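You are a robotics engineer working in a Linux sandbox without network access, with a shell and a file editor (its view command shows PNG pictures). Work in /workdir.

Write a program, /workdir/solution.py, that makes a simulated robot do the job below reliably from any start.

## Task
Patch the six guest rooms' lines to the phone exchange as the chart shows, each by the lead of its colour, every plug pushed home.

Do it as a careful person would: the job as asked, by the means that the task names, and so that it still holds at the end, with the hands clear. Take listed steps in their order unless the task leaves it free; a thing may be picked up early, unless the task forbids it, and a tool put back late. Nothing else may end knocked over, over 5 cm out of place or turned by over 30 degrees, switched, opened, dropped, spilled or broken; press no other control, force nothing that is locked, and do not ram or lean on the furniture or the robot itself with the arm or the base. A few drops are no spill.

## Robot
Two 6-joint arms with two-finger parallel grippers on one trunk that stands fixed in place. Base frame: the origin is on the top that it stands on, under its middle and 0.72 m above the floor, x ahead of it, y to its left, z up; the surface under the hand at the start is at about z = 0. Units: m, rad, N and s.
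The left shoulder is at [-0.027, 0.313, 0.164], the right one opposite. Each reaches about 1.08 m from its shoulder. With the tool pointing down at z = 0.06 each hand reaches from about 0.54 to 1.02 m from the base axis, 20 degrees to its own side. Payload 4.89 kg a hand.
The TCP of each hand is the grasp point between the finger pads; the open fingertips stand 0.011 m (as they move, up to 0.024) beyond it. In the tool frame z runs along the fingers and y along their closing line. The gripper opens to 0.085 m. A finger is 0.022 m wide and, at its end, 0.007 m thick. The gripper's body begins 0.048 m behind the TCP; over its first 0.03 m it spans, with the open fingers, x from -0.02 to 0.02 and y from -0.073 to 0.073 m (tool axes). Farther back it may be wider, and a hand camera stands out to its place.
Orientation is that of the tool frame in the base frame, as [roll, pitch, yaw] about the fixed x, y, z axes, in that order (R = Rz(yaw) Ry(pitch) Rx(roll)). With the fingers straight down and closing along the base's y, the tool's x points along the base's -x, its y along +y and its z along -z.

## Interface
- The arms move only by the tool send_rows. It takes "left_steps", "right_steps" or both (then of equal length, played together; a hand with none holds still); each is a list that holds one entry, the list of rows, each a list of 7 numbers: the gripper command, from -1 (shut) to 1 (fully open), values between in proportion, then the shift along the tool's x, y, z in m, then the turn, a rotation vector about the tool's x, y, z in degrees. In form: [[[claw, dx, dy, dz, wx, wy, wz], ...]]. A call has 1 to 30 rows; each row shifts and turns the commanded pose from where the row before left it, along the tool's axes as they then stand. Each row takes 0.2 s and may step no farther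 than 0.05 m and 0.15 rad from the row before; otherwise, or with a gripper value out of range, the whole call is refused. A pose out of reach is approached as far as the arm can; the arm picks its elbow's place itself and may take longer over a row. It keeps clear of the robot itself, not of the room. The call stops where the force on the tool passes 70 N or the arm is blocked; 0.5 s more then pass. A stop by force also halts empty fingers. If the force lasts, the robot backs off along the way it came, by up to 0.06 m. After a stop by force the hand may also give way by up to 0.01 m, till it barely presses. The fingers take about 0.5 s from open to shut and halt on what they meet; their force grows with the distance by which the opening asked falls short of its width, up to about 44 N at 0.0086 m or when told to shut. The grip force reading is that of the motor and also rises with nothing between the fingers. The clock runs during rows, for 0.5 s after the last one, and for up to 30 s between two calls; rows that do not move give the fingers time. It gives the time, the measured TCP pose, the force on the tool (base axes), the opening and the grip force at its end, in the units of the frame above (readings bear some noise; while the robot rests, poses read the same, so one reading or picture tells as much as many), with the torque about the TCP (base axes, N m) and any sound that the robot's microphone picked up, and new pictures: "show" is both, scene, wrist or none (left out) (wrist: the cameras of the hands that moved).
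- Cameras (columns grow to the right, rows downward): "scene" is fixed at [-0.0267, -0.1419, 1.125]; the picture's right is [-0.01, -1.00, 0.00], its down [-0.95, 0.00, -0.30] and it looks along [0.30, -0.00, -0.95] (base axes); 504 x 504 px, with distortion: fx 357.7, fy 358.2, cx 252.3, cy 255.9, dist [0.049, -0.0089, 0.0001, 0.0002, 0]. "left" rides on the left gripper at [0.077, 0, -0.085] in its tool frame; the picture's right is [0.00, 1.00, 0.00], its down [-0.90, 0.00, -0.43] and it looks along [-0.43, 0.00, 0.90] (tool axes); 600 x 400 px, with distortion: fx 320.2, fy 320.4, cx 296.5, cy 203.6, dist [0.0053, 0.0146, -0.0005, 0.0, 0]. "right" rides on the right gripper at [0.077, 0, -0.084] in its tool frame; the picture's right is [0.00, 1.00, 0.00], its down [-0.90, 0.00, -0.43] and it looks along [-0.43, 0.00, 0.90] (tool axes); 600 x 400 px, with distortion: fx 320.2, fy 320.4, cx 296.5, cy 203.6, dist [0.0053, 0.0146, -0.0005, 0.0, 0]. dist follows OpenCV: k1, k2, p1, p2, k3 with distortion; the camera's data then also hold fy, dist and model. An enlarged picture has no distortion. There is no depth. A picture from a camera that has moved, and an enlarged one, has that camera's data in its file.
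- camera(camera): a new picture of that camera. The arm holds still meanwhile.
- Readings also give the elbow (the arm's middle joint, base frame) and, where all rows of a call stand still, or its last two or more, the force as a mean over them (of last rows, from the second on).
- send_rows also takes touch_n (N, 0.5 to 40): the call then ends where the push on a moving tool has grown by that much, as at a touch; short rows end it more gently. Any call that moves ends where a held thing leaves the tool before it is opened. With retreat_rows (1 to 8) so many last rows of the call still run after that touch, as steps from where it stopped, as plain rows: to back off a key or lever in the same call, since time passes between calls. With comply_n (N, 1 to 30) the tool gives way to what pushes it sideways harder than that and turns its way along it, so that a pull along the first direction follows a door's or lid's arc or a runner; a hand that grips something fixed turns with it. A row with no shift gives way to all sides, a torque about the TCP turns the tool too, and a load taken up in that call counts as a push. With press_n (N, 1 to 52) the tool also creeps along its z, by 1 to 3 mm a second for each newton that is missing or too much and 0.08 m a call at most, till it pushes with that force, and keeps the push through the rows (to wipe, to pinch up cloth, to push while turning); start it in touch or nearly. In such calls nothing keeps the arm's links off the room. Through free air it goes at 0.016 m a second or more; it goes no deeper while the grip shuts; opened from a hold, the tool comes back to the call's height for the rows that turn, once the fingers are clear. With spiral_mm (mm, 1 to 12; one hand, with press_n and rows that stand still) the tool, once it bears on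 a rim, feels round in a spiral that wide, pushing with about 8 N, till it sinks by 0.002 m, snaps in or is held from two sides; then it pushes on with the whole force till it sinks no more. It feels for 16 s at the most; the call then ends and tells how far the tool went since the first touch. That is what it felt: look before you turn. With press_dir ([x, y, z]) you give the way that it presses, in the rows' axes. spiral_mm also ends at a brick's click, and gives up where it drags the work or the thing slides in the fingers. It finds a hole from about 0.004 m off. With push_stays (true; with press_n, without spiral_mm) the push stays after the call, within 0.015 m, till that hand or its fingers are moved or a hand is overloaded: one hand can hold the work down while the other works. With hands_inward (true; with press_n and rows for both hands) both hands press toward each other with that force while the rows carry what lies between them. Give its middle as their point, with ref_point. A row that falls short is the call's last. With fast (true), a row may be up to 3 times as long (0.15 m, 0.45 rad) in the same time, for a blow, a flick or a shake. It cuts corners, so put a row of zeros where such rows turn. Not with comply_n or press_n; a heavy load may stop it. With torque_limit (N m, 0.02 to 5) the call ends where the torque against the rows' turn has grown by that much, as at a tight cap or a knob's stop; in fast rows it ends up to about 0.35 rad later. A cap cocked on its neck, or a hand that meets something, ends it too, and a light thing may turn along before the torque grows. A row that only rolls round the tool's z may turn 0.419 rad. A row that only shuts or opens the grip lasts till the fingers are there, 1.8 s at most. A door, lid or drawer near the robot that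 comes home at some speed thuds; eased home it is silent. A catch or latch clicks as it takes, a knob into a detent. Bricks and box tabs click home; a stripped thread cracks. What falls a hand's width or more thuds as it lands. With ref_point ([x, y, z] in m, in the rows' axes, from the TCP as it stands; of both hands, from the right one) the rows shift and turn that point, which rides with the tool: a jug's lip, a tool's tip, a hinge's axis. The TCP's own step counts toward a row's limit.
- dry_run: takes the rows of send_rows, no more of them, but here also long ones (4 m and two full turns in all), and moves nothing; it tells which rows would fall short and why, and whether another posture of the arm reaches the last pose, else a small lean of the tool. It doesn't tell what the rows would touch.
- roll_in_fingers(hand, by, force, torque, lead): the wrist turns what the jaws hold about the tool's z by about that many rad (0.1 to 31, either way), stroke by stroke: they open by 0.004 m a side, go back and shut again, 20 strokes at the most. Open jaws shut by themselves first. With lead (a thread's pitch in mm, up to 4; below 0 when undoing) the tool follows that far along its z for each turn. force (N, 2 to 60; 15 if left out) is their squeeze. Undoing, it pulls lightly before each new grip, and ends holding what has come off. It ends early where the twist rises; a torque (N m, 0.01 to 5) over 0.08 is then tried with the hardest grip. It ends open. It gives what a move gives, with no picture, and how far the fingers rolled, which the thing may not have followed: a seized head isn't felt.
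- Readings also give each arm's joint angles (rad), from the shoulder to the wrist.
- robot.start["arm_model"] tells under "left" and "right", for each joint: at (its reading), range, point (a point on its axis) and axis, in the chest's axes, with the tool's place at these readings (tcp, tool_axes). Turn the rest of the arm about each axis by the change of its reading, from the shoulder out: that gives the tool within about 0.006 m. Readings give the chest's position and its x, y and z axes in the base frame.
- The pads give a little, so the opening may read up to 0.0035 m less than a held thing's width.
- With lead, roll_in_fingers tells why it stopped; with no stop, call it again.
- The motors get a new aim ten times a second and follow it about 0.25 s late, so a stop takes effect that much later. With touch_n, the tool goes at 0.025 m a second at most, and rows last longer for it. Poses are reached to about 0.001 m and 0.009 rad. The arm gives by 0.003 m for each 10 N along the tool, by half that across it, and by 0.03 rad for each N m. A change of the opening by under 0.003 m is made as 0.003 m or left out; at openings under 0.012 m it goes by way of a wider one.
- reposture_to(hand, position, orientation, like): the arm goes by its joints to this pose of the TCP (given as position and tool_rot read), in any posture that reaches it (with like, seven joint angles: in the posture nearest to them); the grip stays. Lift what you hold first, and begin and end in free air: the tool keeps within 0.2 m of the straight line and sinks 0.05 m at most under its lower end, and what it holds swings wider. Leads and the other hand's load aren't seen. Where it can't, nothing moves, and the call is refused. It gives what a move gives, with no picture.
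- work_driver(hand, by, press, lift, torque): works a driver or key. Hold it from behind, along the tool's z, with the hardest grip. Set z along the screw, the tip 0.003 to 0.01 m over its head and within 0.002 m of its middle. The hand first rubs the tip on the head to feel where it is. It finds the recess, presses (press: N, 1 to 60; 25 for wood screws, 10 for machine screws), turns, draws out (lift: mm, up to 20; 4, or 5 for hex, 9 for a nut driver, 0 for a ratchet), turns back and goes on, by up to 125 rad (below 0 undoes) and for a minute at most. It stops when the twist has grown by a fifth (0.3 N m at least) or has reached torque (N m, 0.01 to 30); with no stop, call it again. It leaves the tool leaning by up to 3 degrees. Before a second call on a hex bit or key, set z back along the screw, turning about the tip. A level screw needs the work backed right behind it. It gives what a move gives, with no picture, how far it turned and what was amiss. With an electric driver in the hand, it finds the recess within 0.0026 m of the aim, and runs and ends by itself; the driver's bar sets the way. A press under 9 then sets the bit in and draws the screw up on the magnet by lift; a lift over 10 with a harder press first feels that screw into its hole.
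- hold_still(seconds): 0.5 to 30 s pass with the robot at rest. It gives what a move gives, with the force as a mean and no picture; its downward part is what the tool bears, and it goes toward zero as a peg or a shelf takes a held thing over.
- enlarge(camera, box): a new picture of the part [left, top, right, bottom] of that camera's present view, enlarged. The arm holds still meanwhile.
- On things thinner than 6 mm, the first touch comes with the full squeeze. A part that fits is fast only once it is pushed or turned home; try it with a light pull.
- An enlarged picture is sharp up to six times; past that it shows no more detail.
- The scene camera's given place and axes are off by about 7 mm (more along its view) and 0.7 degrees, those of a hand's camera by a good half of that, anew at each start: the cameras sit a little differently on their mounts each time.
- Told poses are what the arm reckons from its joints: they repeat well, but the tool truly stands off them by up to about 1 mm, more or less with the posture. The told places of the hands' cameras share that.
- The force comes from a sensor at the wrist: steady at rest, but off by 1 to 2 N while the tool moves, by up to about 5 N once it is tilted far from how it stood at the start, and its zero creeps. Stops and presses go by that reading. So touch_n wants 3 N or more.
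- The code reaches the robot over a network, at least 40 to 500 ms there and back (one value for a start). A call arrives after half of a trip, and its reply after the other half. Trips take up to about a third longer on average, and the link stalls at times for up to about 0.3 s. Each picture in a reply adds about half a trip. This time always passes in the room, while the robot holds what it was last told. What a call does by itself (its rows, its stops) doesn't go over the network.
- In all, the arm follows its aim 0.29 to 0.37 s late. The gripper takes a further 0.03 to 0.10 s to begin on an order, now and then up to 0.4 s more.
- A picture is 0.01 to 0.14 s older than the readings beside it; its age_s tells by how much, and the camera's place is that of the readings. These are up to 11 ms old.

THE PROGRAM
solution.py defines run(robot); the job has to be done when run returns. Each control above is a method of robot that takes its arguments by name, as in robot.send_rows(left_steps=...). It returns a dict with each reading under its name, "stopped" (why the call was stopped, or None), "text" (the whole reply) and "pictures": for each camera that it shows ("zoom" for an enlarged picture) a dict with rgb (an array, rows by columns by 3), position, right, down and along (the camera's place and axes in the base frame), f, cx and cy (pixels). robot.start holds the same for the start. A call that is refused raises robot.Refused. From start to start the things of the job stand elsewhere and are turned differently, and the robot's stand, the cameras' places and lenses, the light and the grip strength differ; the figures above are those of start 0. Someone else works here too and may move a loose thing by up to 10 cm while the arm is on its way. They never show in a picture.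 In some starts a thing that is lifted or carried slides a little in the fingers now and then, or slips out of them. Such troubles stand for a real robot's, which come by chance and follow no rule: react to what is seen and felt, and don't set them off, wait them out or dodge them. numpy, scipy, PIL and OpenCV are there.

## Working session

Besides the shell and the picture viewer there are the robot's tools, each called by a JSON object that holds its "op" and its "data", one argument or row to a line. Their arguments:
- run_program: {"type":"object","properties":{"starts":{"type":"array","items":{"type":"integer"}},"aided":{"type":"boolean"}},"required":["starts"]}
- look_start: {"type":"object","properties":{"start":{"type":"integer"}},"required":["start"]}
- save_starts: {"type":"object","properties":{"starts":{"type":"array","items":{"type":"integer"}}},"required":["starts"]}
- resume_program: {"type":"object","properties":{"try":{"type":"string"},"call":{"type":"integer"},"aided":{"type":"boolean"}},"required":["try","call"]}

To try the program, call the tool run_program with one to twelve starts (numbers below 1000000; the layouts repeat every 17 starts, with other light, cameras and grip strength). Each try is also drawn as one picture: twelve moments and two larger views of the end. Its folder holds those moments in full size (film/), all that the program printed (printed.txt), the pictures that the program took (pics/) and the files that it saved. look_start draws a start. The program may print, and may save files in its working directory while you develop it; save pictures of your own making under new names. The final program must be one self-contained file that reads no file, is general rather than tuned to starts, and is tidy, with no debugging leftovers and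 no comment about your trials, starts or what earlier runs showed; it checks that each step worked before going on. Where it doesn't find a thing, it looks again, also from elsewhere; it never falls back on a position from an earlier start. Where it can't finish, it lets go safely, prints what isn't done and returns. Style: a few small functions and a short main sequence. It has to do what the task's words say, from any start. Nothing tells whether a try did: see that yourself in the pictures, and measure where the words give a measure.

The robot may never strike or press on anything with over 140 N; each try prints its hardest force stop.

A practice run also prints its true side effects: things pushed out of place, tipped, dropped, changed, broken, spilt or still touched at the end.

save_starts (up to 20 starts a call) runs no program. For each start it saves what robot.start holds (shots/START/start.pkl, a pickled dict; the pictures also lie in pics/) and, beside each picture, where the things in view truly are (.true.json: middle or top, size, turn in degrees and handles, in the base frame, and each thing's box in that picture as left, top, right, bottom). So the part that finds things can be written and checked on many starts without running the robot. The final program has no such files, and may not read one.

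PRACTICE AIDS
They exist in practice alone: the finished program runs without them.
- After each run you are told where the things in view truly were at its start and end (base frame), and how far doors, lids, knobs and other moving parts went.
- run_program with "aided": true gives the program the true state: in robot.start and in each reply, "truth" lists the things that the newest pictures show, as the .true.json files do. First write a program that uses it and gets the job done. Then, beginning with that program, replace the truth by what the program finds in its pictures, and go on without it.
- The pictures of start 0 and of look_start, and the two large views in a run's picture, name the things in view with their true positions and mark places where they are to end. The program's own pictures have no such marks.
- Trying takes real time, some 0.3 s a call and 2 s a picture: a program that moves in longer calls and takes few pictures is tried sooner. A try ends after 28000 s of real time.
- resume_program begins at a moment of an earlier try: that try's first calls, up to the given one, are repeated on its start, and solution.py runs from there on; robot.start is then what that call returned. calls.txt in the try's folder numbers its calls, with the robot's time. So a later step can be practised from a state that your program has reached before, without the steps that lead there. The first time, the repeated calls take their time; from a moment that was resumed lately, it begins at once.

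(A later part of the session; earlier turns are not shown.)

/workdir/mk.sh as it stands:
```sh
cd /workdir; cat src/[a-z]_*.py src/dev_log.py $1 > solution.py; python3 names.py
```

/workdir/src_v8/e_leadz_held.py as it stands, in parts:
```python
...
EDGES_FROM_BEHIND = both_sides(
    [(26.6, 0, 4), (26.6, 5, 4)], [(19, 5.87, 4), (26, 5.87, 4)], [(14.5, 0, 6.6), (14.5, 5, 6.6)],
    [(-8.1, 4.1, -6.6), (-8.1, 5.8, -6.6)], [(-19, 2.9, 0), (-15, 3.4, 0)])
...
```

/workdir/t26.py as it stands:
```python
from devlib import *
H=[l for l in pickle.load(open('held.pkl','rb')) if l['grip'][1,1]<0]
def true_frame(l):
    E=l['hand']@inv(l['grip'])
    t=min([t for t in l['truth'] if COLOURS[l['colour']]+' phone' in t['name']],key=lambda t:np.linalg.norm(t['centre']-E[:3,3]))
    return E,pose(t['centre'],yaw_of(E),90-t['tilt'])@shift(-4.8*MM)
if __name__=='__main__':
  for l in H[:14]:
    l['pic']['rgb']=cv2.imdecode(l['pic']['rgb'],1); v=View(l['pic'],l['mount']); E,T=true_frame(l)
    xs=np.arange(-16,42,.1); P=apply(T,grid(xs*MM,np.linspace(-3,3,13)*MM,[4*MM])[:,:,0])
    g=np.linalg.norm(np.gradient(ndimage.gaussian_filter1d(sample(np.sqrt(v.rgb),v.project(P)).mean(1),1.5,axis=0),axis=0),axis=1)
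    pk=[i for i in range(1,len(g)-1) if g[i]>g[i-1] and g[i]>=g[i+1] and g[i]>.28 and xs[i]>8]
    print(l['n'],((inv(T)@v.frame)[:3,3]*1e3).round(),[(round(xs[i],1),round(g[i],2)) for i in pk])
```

```bash
cd /workdir && sh mk.sh && cat t32.py && cat st.py ins.sh && time python3 t32.py 2>&1 | tail -30
```

```text
from t26 import *
import multiprocessing as mp
H=[l for l in pickle.load(open('held.pkl','rb')) if l['grip'][1,1]>0]
def one(l):
    l=dict(l,pic=dict(l['pic'],rgb=cv2.imdecode(l['pic']['rgb'],1)))
    v=View(l['pic'],l['mount']); E=l['hand']@inv(l['grip']); s,x,z,p=fit_held_plug(v,E)
    try: E,T=true_frame(l); assert apart(E,T)<.015
    except Exception: return [l['colour'],s,x*1e3,z*1e3,p,np.nan,np.nan,np.nan]
    D=inv(T)@E@pose((x,0,z),pitch=p)
    return [l['colour'],s,x*1e3,z*1e3,p,*(apply(D,(.027,0,0))*1e3-[27,0,0])[::2],place_of(D)[4]]
if __name__=='__main__':
    R=np.array(mp.Pool(2).map(one,H))
    for c in range(6):
        r=R[(R[:,0]==c)&(R[:,1]>-.3)]; print(COLOURS[c],len(r),np.nanmedian(r[:,1:],0),np.nanstd(r[:,1:],0))
    ims=[];lab=[]
    for l,r in zip(H,R):
        if r[1]>-.3 and (abs(r[6])>2 or abs(r[7])>5 or np.isnan(r[6]) and abs(r[4])>5):
            print(l['run'],l['n'],r); l['pic']['rgb']=cv2.imdecode(l['pic']['rgb'],1); v=View(l['pic'],l['mount']); im=v.rgb.astype(np.uint8).copy()
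            for e in EDGES_FROM_BEHIND:
                a,b=v.project(apply(l['hand']@inv(l['grip'])@pose((r[2]*MM,0,r[3]*MM),pitch=r[4]),np.array(e)*MM)).astype(int); cv2.line(im,tuple(a),tuple(b),(0,200,255),1)
            ims.append(im[:,150:450]); lab.append(f"{l['run'][1:3]}_{l['run'][9:]} {l['n']}")
    mont(ims[:12],'v/a.png',6,330,440,lab[:12])
import sys,re,glob
# one line per start: per jack a string of attempt outcomes
for d in sorted(glob.glob('runs/%03d_start*'%int(sys.argv[1])),key=lambda d:int(d.split('start')[1])):
    T=open(d+'/out.txt').read(); parts=re.split(r'\n(?=\w+ -> )',T); out=[]; last=None
    for p in parts[1:]:
        k=re.match(r'(\w)\w* -> \w+ (\w+)',p); k=k.group(1)+k.group(2)
        g=re.search(r'grasp \w+ (\w+)',p); g=g.group(1)[0] if g else '?'
        t=re.search(r'took ([\d.]+)',p); t=float(t.group(1)) if t else 0
        c='+' if ' in at' in p else 's' if 'on its side' in p else 'N' if 'NOT IN' in p else '!' if 'Trying' in p else 'h' if 'held' in p else 'a' if t>.0157 else 'S' if .012<t<.01445 else g.upper()
        if 'FORCED' in p: c='*'+c
        if k!=last: out.append(k+':'); last=k
        out[-1]+=c
    print(d[9:],' '.join(o for o in out if not o.endswith(':+')),re.findall(r'PRESS AGAIN.*|Giving.*|LEFT.*',T),'thud'*T.count('thud'))
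grep inspect runs/$1_start*/out.txt | awk '{s=$1; sub(/.*start/,"",s); sub(/\/.*/,"",s); if(s!=p) printf "\n%s: ",s; p=s; if ($6<-1.0||$6>1||$5<0.6) printf "%s:%s(%s) ",$3,$6,$5}'; echo
red 91 [ 0.61 -0.5   0.    0.3   0.3  -0.29  0.3 ] [0.27 0.68 0.46 1.9  0.65 0.6  0.95]
yellow 95 [ 0.61 -0.35 -0.1   0.3   0.13 -0.14  0.3 ] [0.38 0.56 0.84 2.71 0.56 0.71 2.02]
green 98 [ 0.41 -0.6  -0.05  0.3   0.21 -0.24  0.3 ] [0.24 0.64 0.94 3.52 0.79 0.58 0.54]
blue 105 [ 0.58 -0.25  0.    0.4   0.09 -0.23  0.4 ] [0.2  0.99 1.25 4.29 0.56 0.44 0.51]
purple 99 [ 0.42 -0.4   0.    0.4   0.12 -0.18  0.4 ] [0.24 0.58 0.81 3.31 0.81 0.53 1.12]
white 94 [ 0.34 -1.15  0.2   0.3   0.02  0.09  0.29] [0.34 0.74 0.64 2.27 0.65 1.07 2.3 ]
018_start18 385 [ 1.   -0.24 -1.4   5.3  -1.7  -1.12 -5.19 17.19]
023_start41 318 [  4.     0.05  -2.1    0.5  -12.3     nan    nan    nan]
023_start41 647 [ 5.    0.15 -2.15  1.   -6.1  -0.61  3.52 -6.28]
024_start61 447 [ 5.    0.59 -2.05 -0.1  -5.1    nan   nan   nan]
023_start39 272 [ 4.    0.24 -0.3   2.4  11.7    nan   nan   nan]
023_start39 1492 [ 4.    0.42  0.45 -0.6  10.7    nan   nan   nan]
024_start64 530 [ 2.    0.5  -1.55 -3.9  -5.3    nan   nan   nan]
016_start12 385 [ 4.    0.54 -0.75  1.5   7.4    nan   nan   nan]
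021_start24 609 [ 5.    0.35 -1.6   1.2  -2.7  -1.21  2.37 -2.11]
016_start15 574 [  0.     0.17  -4.4   -0.5  -10.5   -1.45   2.4    5.73]
023_start48 671 [ 5.    0.34 -1.95  0.4  -4.5  -0.7   2.92 -4.8 ]
024_start58 498 [ 5.    0.32 -1.6   0.2  -5.1    nan   nan   nan]
023_start34 341 [ 4.    0.46 -2.25  6.1  18.4    nan   nan   nan]
024_start63 298 [ 1.   -0.19 -0.75  1.5  -9.3    nan   nan   nan]
018_start26 468 [ 5.    0.2  -2.65  0.9  -8.2  -0.49  4.33 -5.32]
018_start26 487 [ 5.    0.27 -2.5   1.   -5.4  -0.19  3.23 -5.7 ]
018_start26 506 [ 5.    0.3  -1.05 -0.2  -1.1   1.13  1.63 -7.34]
018_start25 491 [ 5.    0.06 -2.55  0.3  -6.7  -0.69  3.71 -6.71]
018_start25 510 [ 5.   -0.29  0.55  1.2   7.    2.46  1.47 -8.22]
024_start55 436 [  2.     0.09  -1.5   -4.   -13.4     nan    nan    nan]
024_start55 537 [ 5.    0.13 -2.85  2.2  -7.2    nan   nan   nan]
real	3m43.271s
user	6m17.212s
sys	0m48.746s
```

```bash
cd /workdir && cp -r src src_v9 && sed -i 's/\[(26.6, 0, 4), (26.6, 5, 4)\]/[(26.6, 3, 4), (26.6, 5.5, 4)]/' src/e_leadz_held.py && sh mk.sh && time python3 t32.py 2>&1 | tail -30
```

```text
red 91 [ 0.61 -0.5   0.    0.3   0.3  -0.29  0.3 ] [0.28 0.68 0.47 1.9  0.65 0.56 0.8 ]
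yellow 95 [ 0.69 -0.35 -0.1   0.3   0.13 -0.16  0.3 ] [0.38 0.56 0.85 2.7  0.56 0.67 1.99]
green 97 [ 0.41 -0.6   0.    0.3   0.2  -0.24  0.3 ] [0.24 0.64 0.93 3.62 0.79 0.58 0.55]
blue 105 [ 0.59 -0.25  0.    0.4   0.11 -0.24  0.4 ] [0.2  0.97 1.24 4.27 0.51 0.41 0.51]
purple 99 [ 0.42 -0.4   0.    0.3   0.12 -0.21  0.38] [0.24 0.59 0.93 3.62 0.5  0.52 0.55]
white 94 [ 0.36 -1.15  0.2   0.3   0.06  0.05  0.5 ] [0.32 0.69 0.68 2.11 0.62 0.52 0.83]
018_start18 385 [ 1.   -0.19 -1.6   5.5  -2.   -1.21 -4.8  16.89]
023_start41 318 [  4.     0.03  -2.1    0.5  -12.3     nan    nan    nan]
024_start61 447 [ 5.    0.58 -2.05 -0.1  -5.1    nan   nan   nan]
023_start39 272 [ 4.    0.25 -0.3   2.4  11.7    nan   nan   nan]
023_start39 1492 [ 4.    0.28 -1.6   2.2  15.1    nan   nan   nan]
024_start64 530 [ 2.    0.5  -1.55 -3.9  -5.3    nan   nan   nan]
016_start12 385 [ 4.    0.45 -0.75  1.5   7.4    nan   nan   nan]
016_start15 574 [  0.     0.16  -4.4   -0.5  -10.5   -1.45   2.4    5.73]
024_start58 423 [ 2.   -0.15 -1.2   2.7  -8.3    nan   nan   nan]
023_start34 341 [ 4.    0.45 -2.25  6.1  18.4    nan   nan   nan]
024_start63 298 [ 1.   -0.19 -0.75  1.5  -9.     nan   nan   nan]
024_start55 436 [  2.     0.07  -1.8   -3.6  -12.8     nan    nan    nan]
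real	4m2.426s
user	6m35.387s
sys	0m51.479s
```

{"op": "run_program", "data": {
  "starts": [53,54,59,60,67,79,82,69,80,81,72,75]
}}

```text
start 53: the program ran to its end; ended at 983 s after 546 calls; force stops 0; side effects: none; picture: runs/027_start53/film.png
truly, at the start (base frame, m): red patch lead middle [0.343, -0.238, 0.003]; red phone plug middle [0.463, -0.274, 0.007], turned -115.0 degrees; red phone plug middle [0.449, -0.305, 0.007], turned -115.0 degrees; yellow patch lead middle [0.399, 0.466, 0.003]; yellow phone plug middle [0.517, 0.489, 0.007], turned -75.0 degrees; yellow phone plug middle [0.526, 0.456, 0.007], turned -75.0 degrees; green patch lead middle [0.363, -0.203, 0.005]; green phone plug middle [0.474, -0.161, 0.007], turned -124.0 degrees; green phone plug middle [0.455, -0.189, 0.007], turned -124.0 degrees; blue patch lead middle [0.33, 0.385, 0.003]; blue phone plug middle [0.438, 0.434, 0.007], turned -57.0 degrees; blue phone plug middle [0.456, 0.405, 0.007], turned -57.0 degrees; white patch lead middle [0.235, -0.326, 0.003]; white phone plug middle [0.357, -0.359, 0.007], turned -113.0 degrees; white phone plug middle [0.344, -0.39, 0.007], turned -113.0 degrees; purple patch lead middle [0.258, 0.333, 0.003]
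truly, at the end (base frame, m): red patch lead middle [0.211, 0.121, 0.023]; red phone plug middle [0.294, -0.013, 0.03], turned -90.0 degrees; red phone plug middle [0.295, 0.257, 0.03], turned -90.0 degrees; yellow patch lead middle [0.196, 0.124, 0.012]; yellow phone plug middle [0.294, 0.023, 0.03], turned -90.0 degrees; yellow phone plug middle [0.295, 0.221, 0.03], turned -89.0 degrees; green patch lead middle [0.222, 0.025, 0.022]; green phone plug middle [0.294, -0.121, 0.03], turned -91.0 degrees; green phone plug middle [0.295, 0.185, 0.03], turned -90.0 degrees; blue patch lead middle [0.2, 0.048, 0.012]; blue phone plug middle [0.294, -0.049, 0.03], turned -90.0 degrees; blue phone plug middle [0.294, 0.149, 0.03], turned -89.0 degrees; white patch lead middle [0.211, -0.022, 0.019]; white phone plug middle [0.294, -0.157, 0.03], turned -90.0 degrees; white phone plug middle [0.294, 0.113, 0.03], turned -90.0 degrees; purple patch lead middle [0.189, -0.004, 0.012]

start 54: the program ran to its end; ended at 910 s after 549 calls; force stops 0; side effects: none; picture: runs/027_start54/film.png
truly, at the start (base frame, m): red patch lead middle [0.218, -0.208, 0.003]; red phone plug middle [0.344, -0.206, 0.007], turned -97.0 degrees; red phone plug middle [0.34, -0.24, 0.007], turned -97.0 degrees; yellow patch lead middle [0.182, 0.61, 0.003]; yellow phone plug middle [0.306, 0.63, 0.007], turned -89.0 degrees; yellow phone plug middle [0.307, 0.596, 0.007], turned -89.0 degrees; green patch lead middle [0.257, -0.092, 0.003]; green phone plug middle [0.364, -0.158, 0.007], turned -114.0 degrees; blue patch lead middle [0.4, 0.409, 0.003]; blue phone plug middle [0.522, 0.438, 0.007], turned -84.0 degrees; blue phone plug middle [0.526,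 0.405, 0.007], turned -84.0 degrees; white patch lead middle [0.372, -0.269, 0.003]; white phone plug middle [0.497, -0.254, 0.007], turned -91.0 degrees; white phone plug middle [0.496, -0.288, 0.007], turned -91.0 degrees; purple patch lead middle [0.258, 0.524, 0.003]; purple phone plug middle [0.37, 0.468, 0.007], turned -124.0 degrees
truly, at the end (base frame, m): red patch lead middle [0.202, 0.217, 0.04]; red phone plug middle [0.294, 0.087, 0.03], turned -91.0 degrees; red phone plug middle [0.295, 0.357, 0.03], turned -90.0 degrees; yellow patch lead middle [0.197, 0.217, 0.013]; yellow phone plug middle [0.294, 0.123, 0.03], turned -91.0 degrees; yellow phone plug middle [0.295, 0.32, 0.03], turned -89.0 degrees; green patch lead middle [0.232, 0.133, 0.025]; green phone plug middle [0.295, 0.285, 0.03], turned -90.0 degrees; green phone plug middle [0.294, -0.021, 0.03], turned -91.0 degrees; blue patch lead middle [0.201, 0.172, 0.027]; blue phone plug middle [0.294, 0.051, 0.03], turned -91.0 degrees; blue phone plug middle [0.295, 0.249, 0.03], turned -90.0 degrees; white patch lead middle [0.21, 0.078, 0.023]; white phone plug middle [0.294, -0.057, 0.03], turned -91.0 degrees; white phone plug middle [0.294, 0.213, 0.03], turned -90.0 degrees; purple patch lead middle [0.189, 0.098, 0.011]

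start 59: the program ran to its end; ended at 1021 s after 638 calls; force stops 0; side effects: none; picture: runs/027_start59/film.png
truly, at the start (base frame, m): red patch lead middle [0.239, -0.545, 0.003]; red phone plug middle [0.356, -0.498, 0.007], turned -76.0 degrees; red phone plug middle [0.364, -0.531, 0.007], turned -76.0 degrees; yellow patch lead middle [0.21, 0.264, 0.003]; yellow phone plug middle [0.319, 0.327, 0.007], turned -68.0 degrees; yellow phone plug middle [0.332, 0.295, 0.007], turned -68.0 degrees; green patch lead middle [0.407, -0.377, 0.003]; green phone plug middle [0.515, -0.327, 0.007], turned -115.0 degrees; green phone plug middle [0.501, -0.357, 0.007], turned -115.0 degrees; blue patch lead middle [0.151, 0.163, 0.004]; blue phone plug middle [0.258, 0.237, 0.007], turned -58.0 degrees; blue phone plug middle [0.259, 0.212, 0.007], turned -51.0 degrees; white patch lead middle [0.424, -0.519, 0.005]; white phone plug middle [0.527, -0.449, 0.007], turned -63.0 degrees; white phone plug middle [0.542, -0.48, 0.007], turned -63.0 degrees; purple patch lead middle [0.233, 0.126, 0.003]
truly, at the end (base frame, m): red patch lead middle [0.199, -0.098, 0.022]; red phone plug middle [0.294, -0.213, 0.03], turned -90.0 degrees; red phone plug middle [0.294, 0.057, 0.03], turned -90.0 degrees; yellow patch lead middle [0.196, -0.078, 0.014]; yellow phone plug middle [0.294, -0.177, 0.03], turned -90.0 degrees; yellow phone plug middle [0.294, 0.021, 0.03], turned -90.0 degrees; green patch lead middle [0.225, -0.168, 0.024]; green phone plug middle [0.294, -0.015, 0.03], turned -90.0 degrees; green phone plug middle [0.294, -0.321, 0.03], turned -91.0 degrees; blue patch lead middle [0.196, -0.15, 0.012]; blue phone plug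 middle [0.294, -0.249, 0.03], turned -90.0 degrees; blue phone plug middle [0.294, -0.051, 0.03], turned -90.0 degrees; white patch lead middle [0.221, -0.218, 0.024]; white phone plug middle [0.294, -0.357, 0.03], turned -91.0 degrees; white phone plug middle [0.294, -0.087, 0.03], turned -90.0 degrees; purple patch lead middle [0.209, -0.195, 0.015]

start 60: the program ran to its end; ended at 1012 s after 545 calls; force stops 0; side effects: none; picture: runs/027_start60/film.png
truly, at the start (base frame, m): red patch lead middle [0.318, -0.494, 0.003]; red phone plug middle [0.444, -0.492, 0.007], turned -97.0 degrees; red phone plug middle [0.439, -0.526, 0.007], turned -97.0 degrees; yellow patch lead middle [0.353, 0.224, 0.003]; yellow phone plug middle [0.478, 0.221, 0.007], turned -99.0 degrees; yellow phone plug middle [0.473, 0.188, 0.007], turned -99.0 degrees; green patch lead middle [0.3, -0.431, 0.003]; green phone plug middle [0.424, -0.409, 0.007], turned -88.0 degrees; green phone plug middle [0.426, -0.443, 0.007], turned -88.0 degrees; blue patch lead middle [0.211, 0.241, 0.004]; blue phone plug middle [0.336, 0.224, 0.007], turned -105.0 degrees; blue phone plug middle [0.326, 0.191, 0.007], turned -105.0 degrees; white patch lead middle [0.189, -0.647, 0.003]; white phone plug middle [0.296, -0.582, 0.007], turned -66.0 degrees; white phone plug middle [0.31, -0.613, 0.007], turned -66.0 degrees; purple patch lead middle [0.214, 0.132, 0.003]
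truly, at the end (base frame, m): red patch lead middle [0.203, -0.102, 0.018]; red phone plug middle [0.294, -0.213, 0.03], turned -90.0 degrees; red phone plug middle [0.294, 0.057, 0.03], turned -90.0 degrees; yellow patch lead middle [0.196, -0.079, 0.014]; yellow phone plug middle [0.294, -0.177, 0.03], turned -90.0 degrees; yellow phone plug middle [0.294, 0.021, 0.03], turned -90.0 degrees; green patch lead middle [0.212, -0.161, 0.018]; green phone plug middle [0.294, -0.321, 0.03], turned -91.0 degrees; green phone plug middle [0.294, -0.015, 0.03], turned -90.0 degrees; blue patch lead middle [0.196, -0.149, 0.012]; blue phone plug middle [0.294, -0.249, 0.03], turned -90.0 degrees; blue phone plug middle [0.294, -0.051, 0.03], turned -90.0 degrees; white patch lead middle [0.212, -0.221, 0.018]; white phone plug middle [0.294, -0.357, 0.03], turned -90.0 degrees; white phone plug middle [0.294, -0.087, 0.03], turned -90.0 degrees; purple patch lead middle [0.203, -0.206, 0.02]

start 67: the program ran to its end; ended at 983 s after 588 calls; force stops 0; side effects: none; picture: runs/027_start67/film.png
truly, at the start (base frame, m): red patch lead middle [0.3, -0.237, 0.003]; red phone plug middle [0.421, -0.205, 0.007], turned -83.0 degrees; red phone plug middle [0.425, -0.239, 0.007], turned -83.0 degrees; yellow patch lead middle [0.168, 0.59, 0.003]; yellow phone plug middle [0.29, 0.622, 0.007], turned -83.0 degrees; yellow phone plug middle [0.294, 0.588, 0.007], turned -83.0 degrees; green patch lead middle [0.292, -0.127, 0.003]; green phone plug middle [0.417, -0.109, 0.007], turned -89.0 degrees; green phone plug middle [0.417, -0.143, 0.007], turned -89.0 degrees; blue patch lead middle [0.276, 0.491, 0.003]; blue phone plug middle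 [0.396, 0.528, 0.007], turned -81.0 degrees; blue phone plug middle [0.402, 0.494, 0.007], turned -81.0 degrees; white patch lead middle [0.215, -0.313, 0.003]; purple patch lead middle [0.428, 0.242, 0.029]; purple phone plug middle [0.492, 0.343, 0.007], turned -57.0 degrees; purple phone plug middle [0.511, 0.315, 0.007], turned -57.0 degrees
truly, at the end (base frame, m): red patch lead middle [0.212, 0.222, 0.021]; red phone plug middle [0.294, 0.087, 0.03], turned -91.0 degrees; red phone plug middle [0.295, 0.357, 0.03], turned -90.0 degrees; yellow patch lead middle [0.194, 0.22, 0.012]; yellow phone plug middle [0.294, 0.123, 0.03], turned -91.0 degrees; yellow phone plug middle [0.295, 0.321, 0.03], turned -90.0 degrees; green patch lead middle [0.231, 0.134, 0.024]; green phone plug middle [0.295, 0.285, 0.03], turned -90.0 degrees; green phone plug middle [0.294, -0.021, 0.03], turned -90.0 degrees; blue patch lead middle [0.199, 0.154, 0.013]; blue phone plug middle [0.294, 0.051, 0.03], turned -90.0 degrees; blue phone plug middle [0.295, 0.249, 0.03], turned -90.0 degrees; white patch lead middle [0.212, 0.078, 0.02]; white phone plug middle [0.294, -0.057, 0.03], turned -91.0 degrees; white phone plug middle [0.294, 0.213, 0.03], turned -90.0 degrees; purple patch lead middle [0.285, 0.033, 0.018]

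start 79: the program ran to its end; ended at 2333 s after 3465 calls; force stops 0; side effects: none; picture: runs/027_start79/film.png
truly, at the start (base frame, m): red patch lead middle [0.253, -0.238, 0.003]; red phone plug middle [0.374, -0.211, 0.007], turned -81.0 degrees; red phone plug middle [0.379, -0.245, 0.007], turned -81.0 degrees; yellow patch lead middle [0.281, 0.539, 0.003]; yellow phone plug middle [0.403, 0.569, 0.007], turned -84.0 degrees; yellow phone plug middle [0.407, 0.535, 0.007], turned -84.0 degrees; green patch lead middle [0.042, -0.121, 0.003]; green phone plug middle [0.167, -0.107, 0.007], turned -91.0 degrees; green phone plug middle [0.166, -0.141, 0.007], turned -91.0 degrees; blue patch lead middle [0.311, 0.488, 0.004]; blue phone plug middle [0.438, 0.5, 0.007], turned -88.0 degrees; blue phone plug middle [0.433, 0.466, 0.007], turned -90.0 degrees; white patch lead middle [0.16, -0.286, 0.003]; white phone plug middle [0.284, -0.264, 0.007], turned -87.0 degrees; white phone plug middle [0.285, -0.298, 0.007], turned -87.0 degrees; purple patch lead middle [0.287, 0.425, 0.003]
truly, at the end (base frame, m): red patch lead middle [0.099, 0.213, 0.022]; red phone plug middle [0.194, 0.087, 0.03], turned -90.0 degrees; red phone plug middle [0.195, 0.357, 0.03], turned -90.0 degrees; yellow patch lead middle [0.082, 0.215, 0.009]; yellow phone plug middle [0.182, 0.339, 0.007], turned -40.0 degrees; yellow phone plug middle [0.194, 0.124, 0.03], turned -92.0 degrees; green patch lead middle [0.12, 0.133, 0.022]; green phone plug middle [0.194, -0.021, 0.03], turned -91.0 degrees; green phone plug middle [0.195, 0.285, 0.03], turned -90.0 degrees; blue patch lead middle [0.084, 0.156, 0.012]; blue phone plug middle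 [0.195, 0.249, 0.03], turned -90.0 degrees; blue phone plug middle [0.194, 0.051, 0.03], turned -90.0 degrees; white patch lead middle [0.109, 0.074, 0.024]; white phone plug middle [0.194, -0.057, 0.03], turned -91.0 degrees; white phone plug middle [0.194, 0.213, 0.03], turned -90.0 degrees; purple patch lead middle [0.091, 0.092, 0.013]

start 82: the program ran to its end; ended at 1012 s after 585 calls; force stops 0; side effects: none; picture: runs/027_start82/film.png
truly, at the start (base frame, m): red patch lead middle [0.35, -0.543, 0.003]; red phone plug middle [0.472, -0.521, 0.007], turned -83.0 degrees; red phone plug middle [0.476, -0.555, 0.007], turned -83.0 degrees; yellow patch lead middle [0.251, 0.279, 0.003]; yellow phone plug middle [0.374, 0.303, 0.007], turned -87.0 degrees; yellow phone plug middle [0.376, 0.269, 0.007], turned -87.0 degrees; green patch lead middle [0.357, -0.424, 0.003]; green phone plug middle [0.483, -0.421, 0.007], turned -96.0 degrees; green phone plug middle [0.479, -0.455, 0.007], turned -96.0 degrees; blue patch lead middle [0.354, 0.248, 0.003]; blue phone plug middle [0.475, 0.268, 0.007], turned -124.0 degrees; blue phone plug middle [0.456, 0.24, 0.007], turned -124.0 degrees; white patch lead middle [0.152, -0.654, 0.003]; white phone plug middle [0.258, -0.586, 0.007], turned -65.0 degrees; white phone plug middle [0.272, -0.617, 0.007], turned -65.0 degrees; purple patch lead middle [0.297, 0.146, 0.003]
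truly, at the end (base frame, m): red patch lead middle [0.208, -0.08, 0.021]; red phone plug middle [0.294, -0.213, 0.03], turned -90.0 degrees; red phone plug middle [0.294, 0.057, 0.03], turned -90.0 degrees; yellow patch lead middle [0.196, -0.077, 0.013]; yellow phone plug middle [0.294, -0.177, 0.03], turned -90.0 degrees; yellow phone plug middle [0.294, 0.021, 0.03], turned -90.0 degrees; green patch lead middle [0.233, -0.166, 0.022]; green phone plug middle [0.294, -0.015, 0.03], turned -90.0 degrees; green phone plug middle [0.294, -0.321, 0.03], turned -91.0 degrees; blue patch lead middle [0.234, -0.18, 0.012]; blue phone plug middle [0.294, -0.249, 0.03], turned -90.0 degrees; blue phone plug middle [0.294, -0.051, 0.03], turned -90.0 degrees; white patch lead middle [0.209, -0.221, 0.021]; white phone plug middle [0.294, -0.357, 0.03], turned -91.0 degrees; white phone plug middle [0.294, -0.087, 0.03], turned -90.0 degrees; purple patch lead middle [0.192, -0.207, 0.015]

start 69: the program ran to its end; ended at 1136 s after 646 calls; force stops 0; side effects: none; picture: runs/027_start69/film.png
truly, at the start (base frame, m): red patch lead middle [0.341, -0.225, 0.003]; red phone plug middle [0.466, -0.241, 0.007], turned -105.0 degrees; red phone plug middle [0.457, -0.274, 0.007], turned -105.0 degrees; yellow patch lead middle [0.385, 0.519, 0.007]; yellow phone plug middle [0.508, 0.521, 0.007], turned -95.0 degrees; yellow phone plug middle [0.505, 0.487, 0.007], turned -95.0 degrees; green patch lead middle [0.36, -0.156, 0.003]; green phone plug middle [0.481, -0.121, 0.007], turned -82.0 degrees; green phone plug middle [0.486, -0.155, 0.007], turned -82.0 degrees; blue patch lead middle [0.295, 0.534, 0.003]; blue phone plug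 middle [0.421, 0.519, 0.007], turned -99.0 degrees; blue phone plug middle [0.41, 0.491, 0.007], turned -100.0 degrees; white patch lead middle [0.189, -0.312, 0.003]; white phone plug middle [0.312, -0.342, 0.007], turned -112.0 degrees; white phone plug middle [0.299, -0.374, 0.007], turned -112.0 degrees; purple patch lead middle [0.283, 0.462, 0.003]
truly, at the end (base frame, m): red patch lead middle [0.199, 0.16, 0.022]; red phone plug middle [0.294, 0.037, 0.03], turned -90.0 degrees; red phone plug middle [0.294, 0.307, 0.03], turned -90.0 degrees; yellow patch lead middle [0.203, 0.169, 0.015]; yellow phone plug middle [0.294, 0.073, 0.03], turned -90.0 degrees; yellow phone plug middle [0.294, 0.271, 0.03], turned -89.0 degrees; green patch lead middle [0.216, 0.083, 0.026]; green phone plug middle [0.294, -0.071, 0.03], turned -91.0 degrees; green phone plug middle [0.294, 0.235, 0.03], turned -90.0 degrees; blue patch lead middle [0.196, 0.102, 0.014]; blue phone plug middle [0.294, 0.001, 0.03], turned -91.0 degrees; blue phone plug middle [0.294, 0.199, 0.03], turned -90.0 degrees; white patch lead middle [0.21, 0.029, 0.02]; white phone plug middle [0.294, -0.107, 0.03], turned -90.0 degrees; white phone plug middle [0.294, 0.163, 0.03], turned -90.0 degrees; purple patch lead middle [0.189, 0.047, 0.012]

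start 80: the program ran to its end; ended at 1252 s after 702 calls; force stops 0; side effects: none; picture: runs/027_start80/film.png
truly, at the start (base frame, m): red patch lead middle [0.343, -0.278, 0.003]; red phone plug middle [0.453, -0.213, 0.007], turned -70.0 degrees; red phone plug middle [0.462, -0.247, 0.007], turned -63.0 degrees; yellow patch lead middle [0.433, 0.529, 0.003]; yellow phone plug middle [0.52, 0.494, 0.007], turned -69.0 degrees; yellow phone plug middle [0.532, 0.462, 0.007], turned -69.0 degrees; green patch lead middle [0.373, -0.102, 0.003]; green phone plug middle [0.496, -0.067, 0.007], turned -92.0 degrees; green phone plug middle [0.495, -0.101, 0.007], turned -92.0 degrees; blue patch lead middle [0.171, 0.558, 0.003]; blue phone plug middle [0.296, 0.544, 0.007], turned -104.0 degrees; blue phone plug middle [0.288, 0.511, 0.007], turned -104.0 degrees; white patch lead middle [0.257, -0.322, 0.004]; white phone plug middle [0.374, -0.276, 0.007], turned -77.0 degrees; white phone plug middle [0.381, -0.301, 0.007], turned -73.0 degrees; purple patch lead middle [0.328, 0.483, 0.003]
truly, at the end (base frame, m): red patch lead middle [0.249, 0.196, 0.036]; red phone plug middle [0.294, 0.087, 0.03], turned -91.0 degrees; red phone plug middle [0.294, 0.356, 0.03], turned -88.0 degrees; yellow patch lead middle [0.218, 0.233, 0.018]; yellow phone plug middle [0.295, 0.321, 0.03], turned -89.0 degrees; yellow phone plug middle [0.294, 0.123, 0.03], turned -90.0 degrees; green patch lead middle [0.237, 0.132, 0.022]; green phone plug middle [0.295, 0.285, 0.03], turned -89.0 degrees; green phone plug middle [0.294, -0.021, 0.03], turned -91.0 degrees; blue patch lead middle [0.192, 0.147, 0.015]; blue phone plug middle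 [0.294, 0.051, 0.03], turned -91.0 degrees; blue phone plug middle [0.294, 0.248, 0.03], turned -89.0 degrees; white patch lead middle [0.219, 0.092, 0.036]; white phone plug middle [0.294, 0.213, 0.03], turned 90.0 degrees; white phone plug middle [0.294, -0.057, 0.03], turned -91.0 degrees; purple patch lead middle [0.19, 0.099, 0.012]

start 81: the program ran to its end; ended at 1067 s after 719 calls; force stops 0; side effects: none; picture: runs/027_start81/film.png
truly, at the start (base frame, m): red patch lead middle [0.353, -0.294, 0.008]; red phone plug middle [0.47, -0.256, 0.007], turned -80.0 degrees; red phone plug middle [0.476, -0.29, 0.007], turned -80.0 degrees; yellow patch lead middle [0.248, 0.503, 0.003]; yellow phone plug middle [0.373, 0.488, 0.007], turned -105.0 degrees; yellow phone plug middle [0.364, 0.455, 0.007], turned -105.0 degrees; green patch lead middle [0.252, -0.291, 0.003]; green phone plug middle [0.377, -0.281, 0.007], turned -93.0 degrees; green phone plug middle [0.375, -0.315, 0.007], turned -93.0 degrees; blue patch lead middle [0.389, 0.316, 0.003]; blue phone plug middle [0.515, 0.319, 0.007], turned -96.0 degrees; blue phone plug middle [0.511, 0.285, 0.007], turned -96.0 degrees; white patch lead middle [0.34, -0.356, 0.003]; white phone plug middle [0.464, -0.337, 0.007], turned -89.0 degrees; white phone plug middle [0.465, -0.371, 0.007], turned -89.0 degrees; purple patch lead middle [0.218, 0.281, 0.003]
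truly, at the end (base frame, m): red patch lead middle [0.201, 0.07, 0.028]; red phone plug middle [0.294, -0.063, 0.03], turned -91.0 degrees; red phone plug middle [0.294, 0.207, 0.03], turned -90.0 degrees; yellow patch lead middle [0.196, 0.073, 0.012]; yellow phone plug middle [0.294, -0.027, 0.03], turned -90.0 degrees; yellow phone plug middle [0.294, 0.171, 0.03], turned -89.0 degrees; green patch lead middle [0.2, -0.02, 0.03]; green phone plug middle [0.294, 0.135, 0.03], turned -90.0 degrees; green phone plug middle [0.294, -0.171, 0.03], turned -91.0 degrees; blue patch lead middle [0.195, 0.001, 0.014]; blue phone plug middle [0.294, -0.099, 0.03], turned -90.0 degrees; blue phone plug middle [0.294, 0.099, 0.03], turned -89.0 degrees; white patch lead middle [0.219, -0.072, 0.016]; white phone plug middle [0.294, -0.207, 0.03], turned -90.0 degrees; white phone plug middle [0.294, 0.063, 0.03], turned -90.0 degrees; purple patch lead middle [0.2, -0.047, 0.017]

start 72: the program ran to its end; ended at 983 s after 580 calls; force stops 0; side effects: none; picture: runs/027_start72/film.png
truly, at the start (base frame, m): red patch lead middle [0.401, -0.491, 0.003]; red phone plug middle [0.525, -0.479, 0.007], turned -121.0 degrees; red phone plug middle [0.507, -0.508, 0.007], turned -121.0 degrees; yellow patch lead middle [0.375, 0.269, 0.003]; yellow phone plug middle [0.495, 0.279, 0.007], turned -79.0 degrees; yellow phone plug middle [0.501, 0.246, 0.007], turned -80.0 degrees; green patch lead middle [0.261, -0.39, 0.003]; green phone plug middle [0.377, -0.439, 0.007], turned -121.0 degrees; green phone plug middle [0.36, -0.468, 0.007], turned -121.0 degrees; blue patch lead middle [0.243, 0.2, 0.004]; blue phone plug middle [0.365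, 0.243, 0.007], turned -79.0 degrees; blue phone plug middle [0.363, 0.209, 0.007], turned -74.0 degrees; white patch lead middle [0.182, -0.699, 0.003]; white phone plug middle [0.269, -0.608, 0.007], turned -51.0 degrees; white phone plug middle [0.29, -0.635, 0.007], turned -51.0 degrees; purple patch lead middle [0.152, 0.159, 0.004]
truly, at the end (base frame, m): red patch lead middle [0.214, -0.076, 0.022]; red phone plug middle [0.294, -0.213, 0.03], turned -91.0 degrees; red phone plug middle [0.294, 0.057, 0.03], turned -90.0 degrees; yellow patch lead middle [0.197, -0.079, 0.012]; yellow phone plug middle [0.294, -0.177, 0.03], turned -91.0 degrees; yellow phone plug middle [0.294, 0.021, 0.03], turned -89.0 degrees; green patch lead middle [0.222, -0.177, 0.022]; green phone plug middle [0.294, -0.321, 0.03], turned -90.0 degrees; green phone plug middle [0.294, -0.015, 0.03], turned -90.0 degrees; blue patch lead middle [0.199, -0.151, 0.017]; blue phone plug middle [0.294, -0.249, 0.03], turned -90.0 degrees; blue phone plug middle [0.294, -0.051, 0.03], turned -90.0 degrees; white patch lead middle [0.211, -0.221, 0.02]; white phone plug middle [0.294, -0.357, 0.03], turned -91.0 degrees; white phone plug middle [0.294, -0.087, 0.03], turned -90.0 degrees; purple patch lead middle [0.2, -0.19, 0.015]

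start 75: the program ran to its end; ended at 1100 s after 570 calls; force stops 0; side effects: none; picture: runs/027_start75/film.png
truly, at the start (base frame, m): red patch lead middle [0.294, -0.518, 0.003]; red phone plug middle [0.417, -0.494, 0.007], turned -86.0 degrees; red phone plug middle [0.42, -0.528, 0.007], turned -86.0 degrees; yellow patch lead middle [0.4, 0.229, 0.003]; yellow phone plug middle [0.525, 0.221, 0.007], turned -102.0 degrees; yellow phone plug middle [0.518, 0.188, 0.007], turned -102.0 degrees; green patch lead middle [0.358, -0.4, 0.003]; green phone plug middle [0.481, -0.367, 0.007], turned -101.0 degrees; green phone plug middle [0.474, -0.4, 0.007], turned -101.0 degrees; blue patch lead middle [0.164, 0.188, 0.003]; blue phone plug middle [0.278, 0.242, 0.007], turned -72.0 degrees; blue phone plug middle [0.288, 0.209, 0.007], turned -72.0 degrees; white patch lead middle [0.196, -0.591, 0.003]; white phone plug middle [0.322, -0.588, 0.007], turned -96.0 degrees; white phone plug middle [0.318, -0.622, 0.007], turned -96.0 degrees; purple patch lead middle [0.312, 0.172, 0.003]
truly, at the end (base frame, m): red patch lead middle [0.197, -0.09, 0.027]; red phone plug middle [0.294, -0.213, 0.03], turned -91.0 degrees; red phone plug middle [0.294, 0.057, 0.03], turned -90.0 degrees; yellow patch lead middle [0.195, -0.078, 0.014]; yellow phone plug middle [0.294, -0.177, 0.03], turned -90.0 degrees; yellow phone plug middle [0.294, 0.021, 0.03], turned -90.0 degrees; green patch lead middle [0.217, -0.17, 0.023]; green phone plug middle [0.294, -0.321, 0.03], turned -91.0 degrees; green phone plug middle [0.294, -0.015, 0.03], turned -90.0 degrees; blue patch lead middle [0.22, -0.152, 0.017]; blue phone plug middle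 [0.294, -0.051, 0.03], turned -89.0 degrees; blue phone plug middle [0.294, -0.249, 0.03], turned -91.0 degrees; white patch lead middle [0.21, -0.221, 0.02]; white phone plug middle [0.294, -0.357, 0.03], turned -91.0 degrees; white phone plug middle [0.294, -0.087, 0.03], turned -90.0 degrees; purple patch lead middle [0.196, -0.201, 0.011]
```

```bash
cd /workdir && python3 st.py 27; sh ins.sh 027; cat lg.py; cat sv.py; cat sh.py
```

```text
start53  ['LEFT [] 546 982.6'] 
start54  ['LEFT [] 549 910.1'] 
start59 b114:C+ rB:CSS+ ['LEFT [] 638 1020.6'] 
start60  ['LEFT [] 545 1011.7'] 
start67 pD:!!+ ['LEFT [] 588 982.6'] 
start69 p116:C+ pD:C+ yA:C+ b114:C+ g113:C+ ['LEFT [] 646 1135.7'] 
start72 b114:C+ ['PRESS AGAIN room 115 0.010979001604332617', 'LEFT [] 580 982.7'] 
start75 b114:!+ ['LEFT [] 570 1099.3'] 
start79 b114:+C+ y112:+!!!!!!!!!C!! y112:!!!!!!!!!!!! ['Giving up: the left arm did not get out of the way.', "LEFT ['room 112'] 3465 2282.1"] 
start80 p116:C+ pD:C+ r111:NR+ ['LEFT [] 702 1251.6'] 
start81 r111:CC+ g113:R+ ['LEFT [] 719 1066.5'] 
start82 g113:R+ ['LEFT [] 585 1011.5'] 

53: 
54: 115:-1.8(0.78) 
59: 
60: 
67: 
69: 
72: 115:-2.0(0.81) 
75: 
79: 112:-10.4(-0.19) A:-1.2(0.62) 
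80: 
81: 
82: 
import sys,re,glob
# condensed log: only attempts that were not plain successes (or all with -a)
full='-a' in sys.argv
for a in [x for x in sys.argv[1:] if x[0]!='-']:
  for d in sorted(glob.glob('runs/%03d_start%s'%(int(a.split('_')[0]),(a.split('_')+['*'])[1])),key=lambda d:int(d.split('start')[1])):
    T=open(d+'/out.txt').read(); print('==',d)
    parts=re.split(r'\n(?=\w+ -> )',T)
    for l in parts[0].split('\n'):
        if '!!' in l or '-r' in sys.argv and l.startswith('reach'): print(l[:170])
    for p in parts[1:]:
        L=[re.sub(' +',' ',l.strip()) for l in p.split('\n') if not l.startswith(('    push','inspect')) and l.strip()]
        s=' | '.join(L)
        s=re.sub(r'the force on the tool changed by as much[^|]*','touch ',s); s=re.sub(r'\(the readings are[^|]*','',s); s=re.sub(r'Trying the .*? again: ','T: ',s)
        s=re.sub(r'\["?\'?stopped in row \d+ \(\w+ hand\): ','',s).replace('exchange ','').replace('room ','').replace('. ',' ').replace('.]',']').replace('[ ','[').replace('grasp ','').replace('score ','')
        s=re.sub(r' t [\d.]+','',s).replace(' -> ','>').replace(' call ','@')
        plain='in at 0.0 0.0' in s and '!!' not in s and 'T:' not in s
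        if full or not plain: print(s[:420])
        elif 'LEFT' in s: print(s[s.index('LEFT'):])
from devlib import *
# surveys only: sv.py cols,w run:a-b[/step]
o=sys.argv[1].split(','); ims=[]; lab=[]
for a in sys.argv[2:]:
    r,ns=a.split(':'); r=f"runs/{int(r.split('_')[0]):03d}_start{r.split('_')[1]}"; ns,st=(ns.split('/')+['1'])[:2]
    R=[(int(x.split('-')[0]),int(x.split('-')[-1])) for x in ns.split(',')]
    for l in [l for l in pics(r,'survey') if any(x<=l['n']<=y for x,y in R)][::int(st)]:
        ims.append(l['pic']['rgb']); lab.append(f"{r[14:]} {l['n']}")
mont(ims,'v/a.png',int(o[0]),int(o[1]),int(o[1])*2//3,lab); print(len(ims))
from devlib import *
# usage: sh.py cols,w[,L] run:n,n,n-m ...
o=sys.argv[1].split(','); ims=[]; lab=[]
for a in sys.argv[2:]:
    r,ns=a.split(':'); r=glob.glob(f"runs/{int(r.split('_')[0]):03d}_start{r.split('_')[1]}")[0]
    R=[(int(x.split('-')[0]),int(x.split('-')[-1])) for x in ns.split(',')]
    for l in pics(r):
        if any(x<=l['n']<=y for x,y in R):
            q=annotated(l)[:2 if len(o)>2 else 1]; ims+=q; lab+=[f"{r[5:]} {l['n']} {l['tag']} {l['side']}"]*len(q)
mont(ims,'v/a.png',int(o[0]),int(o[1]),int(o[1])*2//3,lab); print(len(ims))
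```

```bash
cd /workdir && grep -n "reach" runs/027_start79/out.txt | head; python3 lg.py 27_79 | cut -c1-260 | head -90
```

```text
5:reach left ['', '', '', '45', '012345', '012345', '012345', '012345', '012345', '012345', '012345', '012345']
7:reach right ['5', '2345', '12345', '012345', '012345', '012345', '012345', '012345', '012345', '012345', '012345', '012345']
== runs/027_start79
blue>114@412 | right cord 0.00 [-57 139 3] [57 0 0] 0.018000000000000002 | took 0.0035 34.0 | lay 4.9 20 [-100 72 7] 57
yellow>112@648 | right cord 0.00 [-117 35 3] [136 0 0] 0.018000000000000002 | took 0.0023 33.5 | !! 740 touch | !! 745 touch | T: the lead did not come up in the fingers.
yellow>112@749 | T: no hand fits around the lead.
yellow>112@834 | T: no hand fits around the lead.
yellow>112@910 | T: no hand fits around the lead.
yellow>112@983 | T: no hand fits around the lead.
yellow>112@1059 | T: no hand fits around the lead.
yellow>112@1154 | T: no hand fits around the lead.
yellow>112@1255 | T: no hand fits around the lead.
yellow>112@1350 | T: no hand fits around the lead.
yellow>112@1450 | left cord 0.00 [-197 81 6] [72 -12 0] 0.018000000000000002 | took 0.0029 33.7 | lay 1.2 20 [-168 94 7] 62
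yellow>112@1514 | T: no hand fits around the lead.
yellow>112@1626 | T: no hand fits around the lead.
red>111@1811 | right direct 0.78 [-39 -329 9] [123 -15 10] 0.02 | took 0.0151 33.8 | held 0.26 x -3.0 z -0.8 pitch 2.4 gap 0.0151 | in at 0.0 -1.7
yellow>112@1907 | T: no hand fits around the lead.
yellow>112@2007 | T: no hand fits around the lead.
yellow>112@2139 | T: no hand fits around the lead.
yellow>112@2292 | T: no hand fits around the lead.
yellow>112@2441 | T: no hand fits around the lead.
yellow>112@2590 | left cord 0.00 [-190 80 6] [66 -12 0] 0.018000000000000002 | took 0.0032 34.2 | !! 2642 touch | T: the lead caught or slipped on the way.
yellow>112@2647 | T: no hand fits around the lead.
yellow>112@2769 | T: no hand fits around the lead.
yellow>112@2952 | left cord 0.00 [-103 6 3] [-17 0 0] 0.018000000000000002 | !! 3053 touch | T: something is in the way of the fingers.
yellow>112@3054 | T: the left arm did not get out of the way.
yellow>112@3168 | T: the left arm did not get out of the way.
yellow>112@3246 | T: the left arm did not get out of the way | Giving up: the left arm did not get out of the way | Not done: 112 is not patched | LEFT ['112'] 3465 2282.1
```

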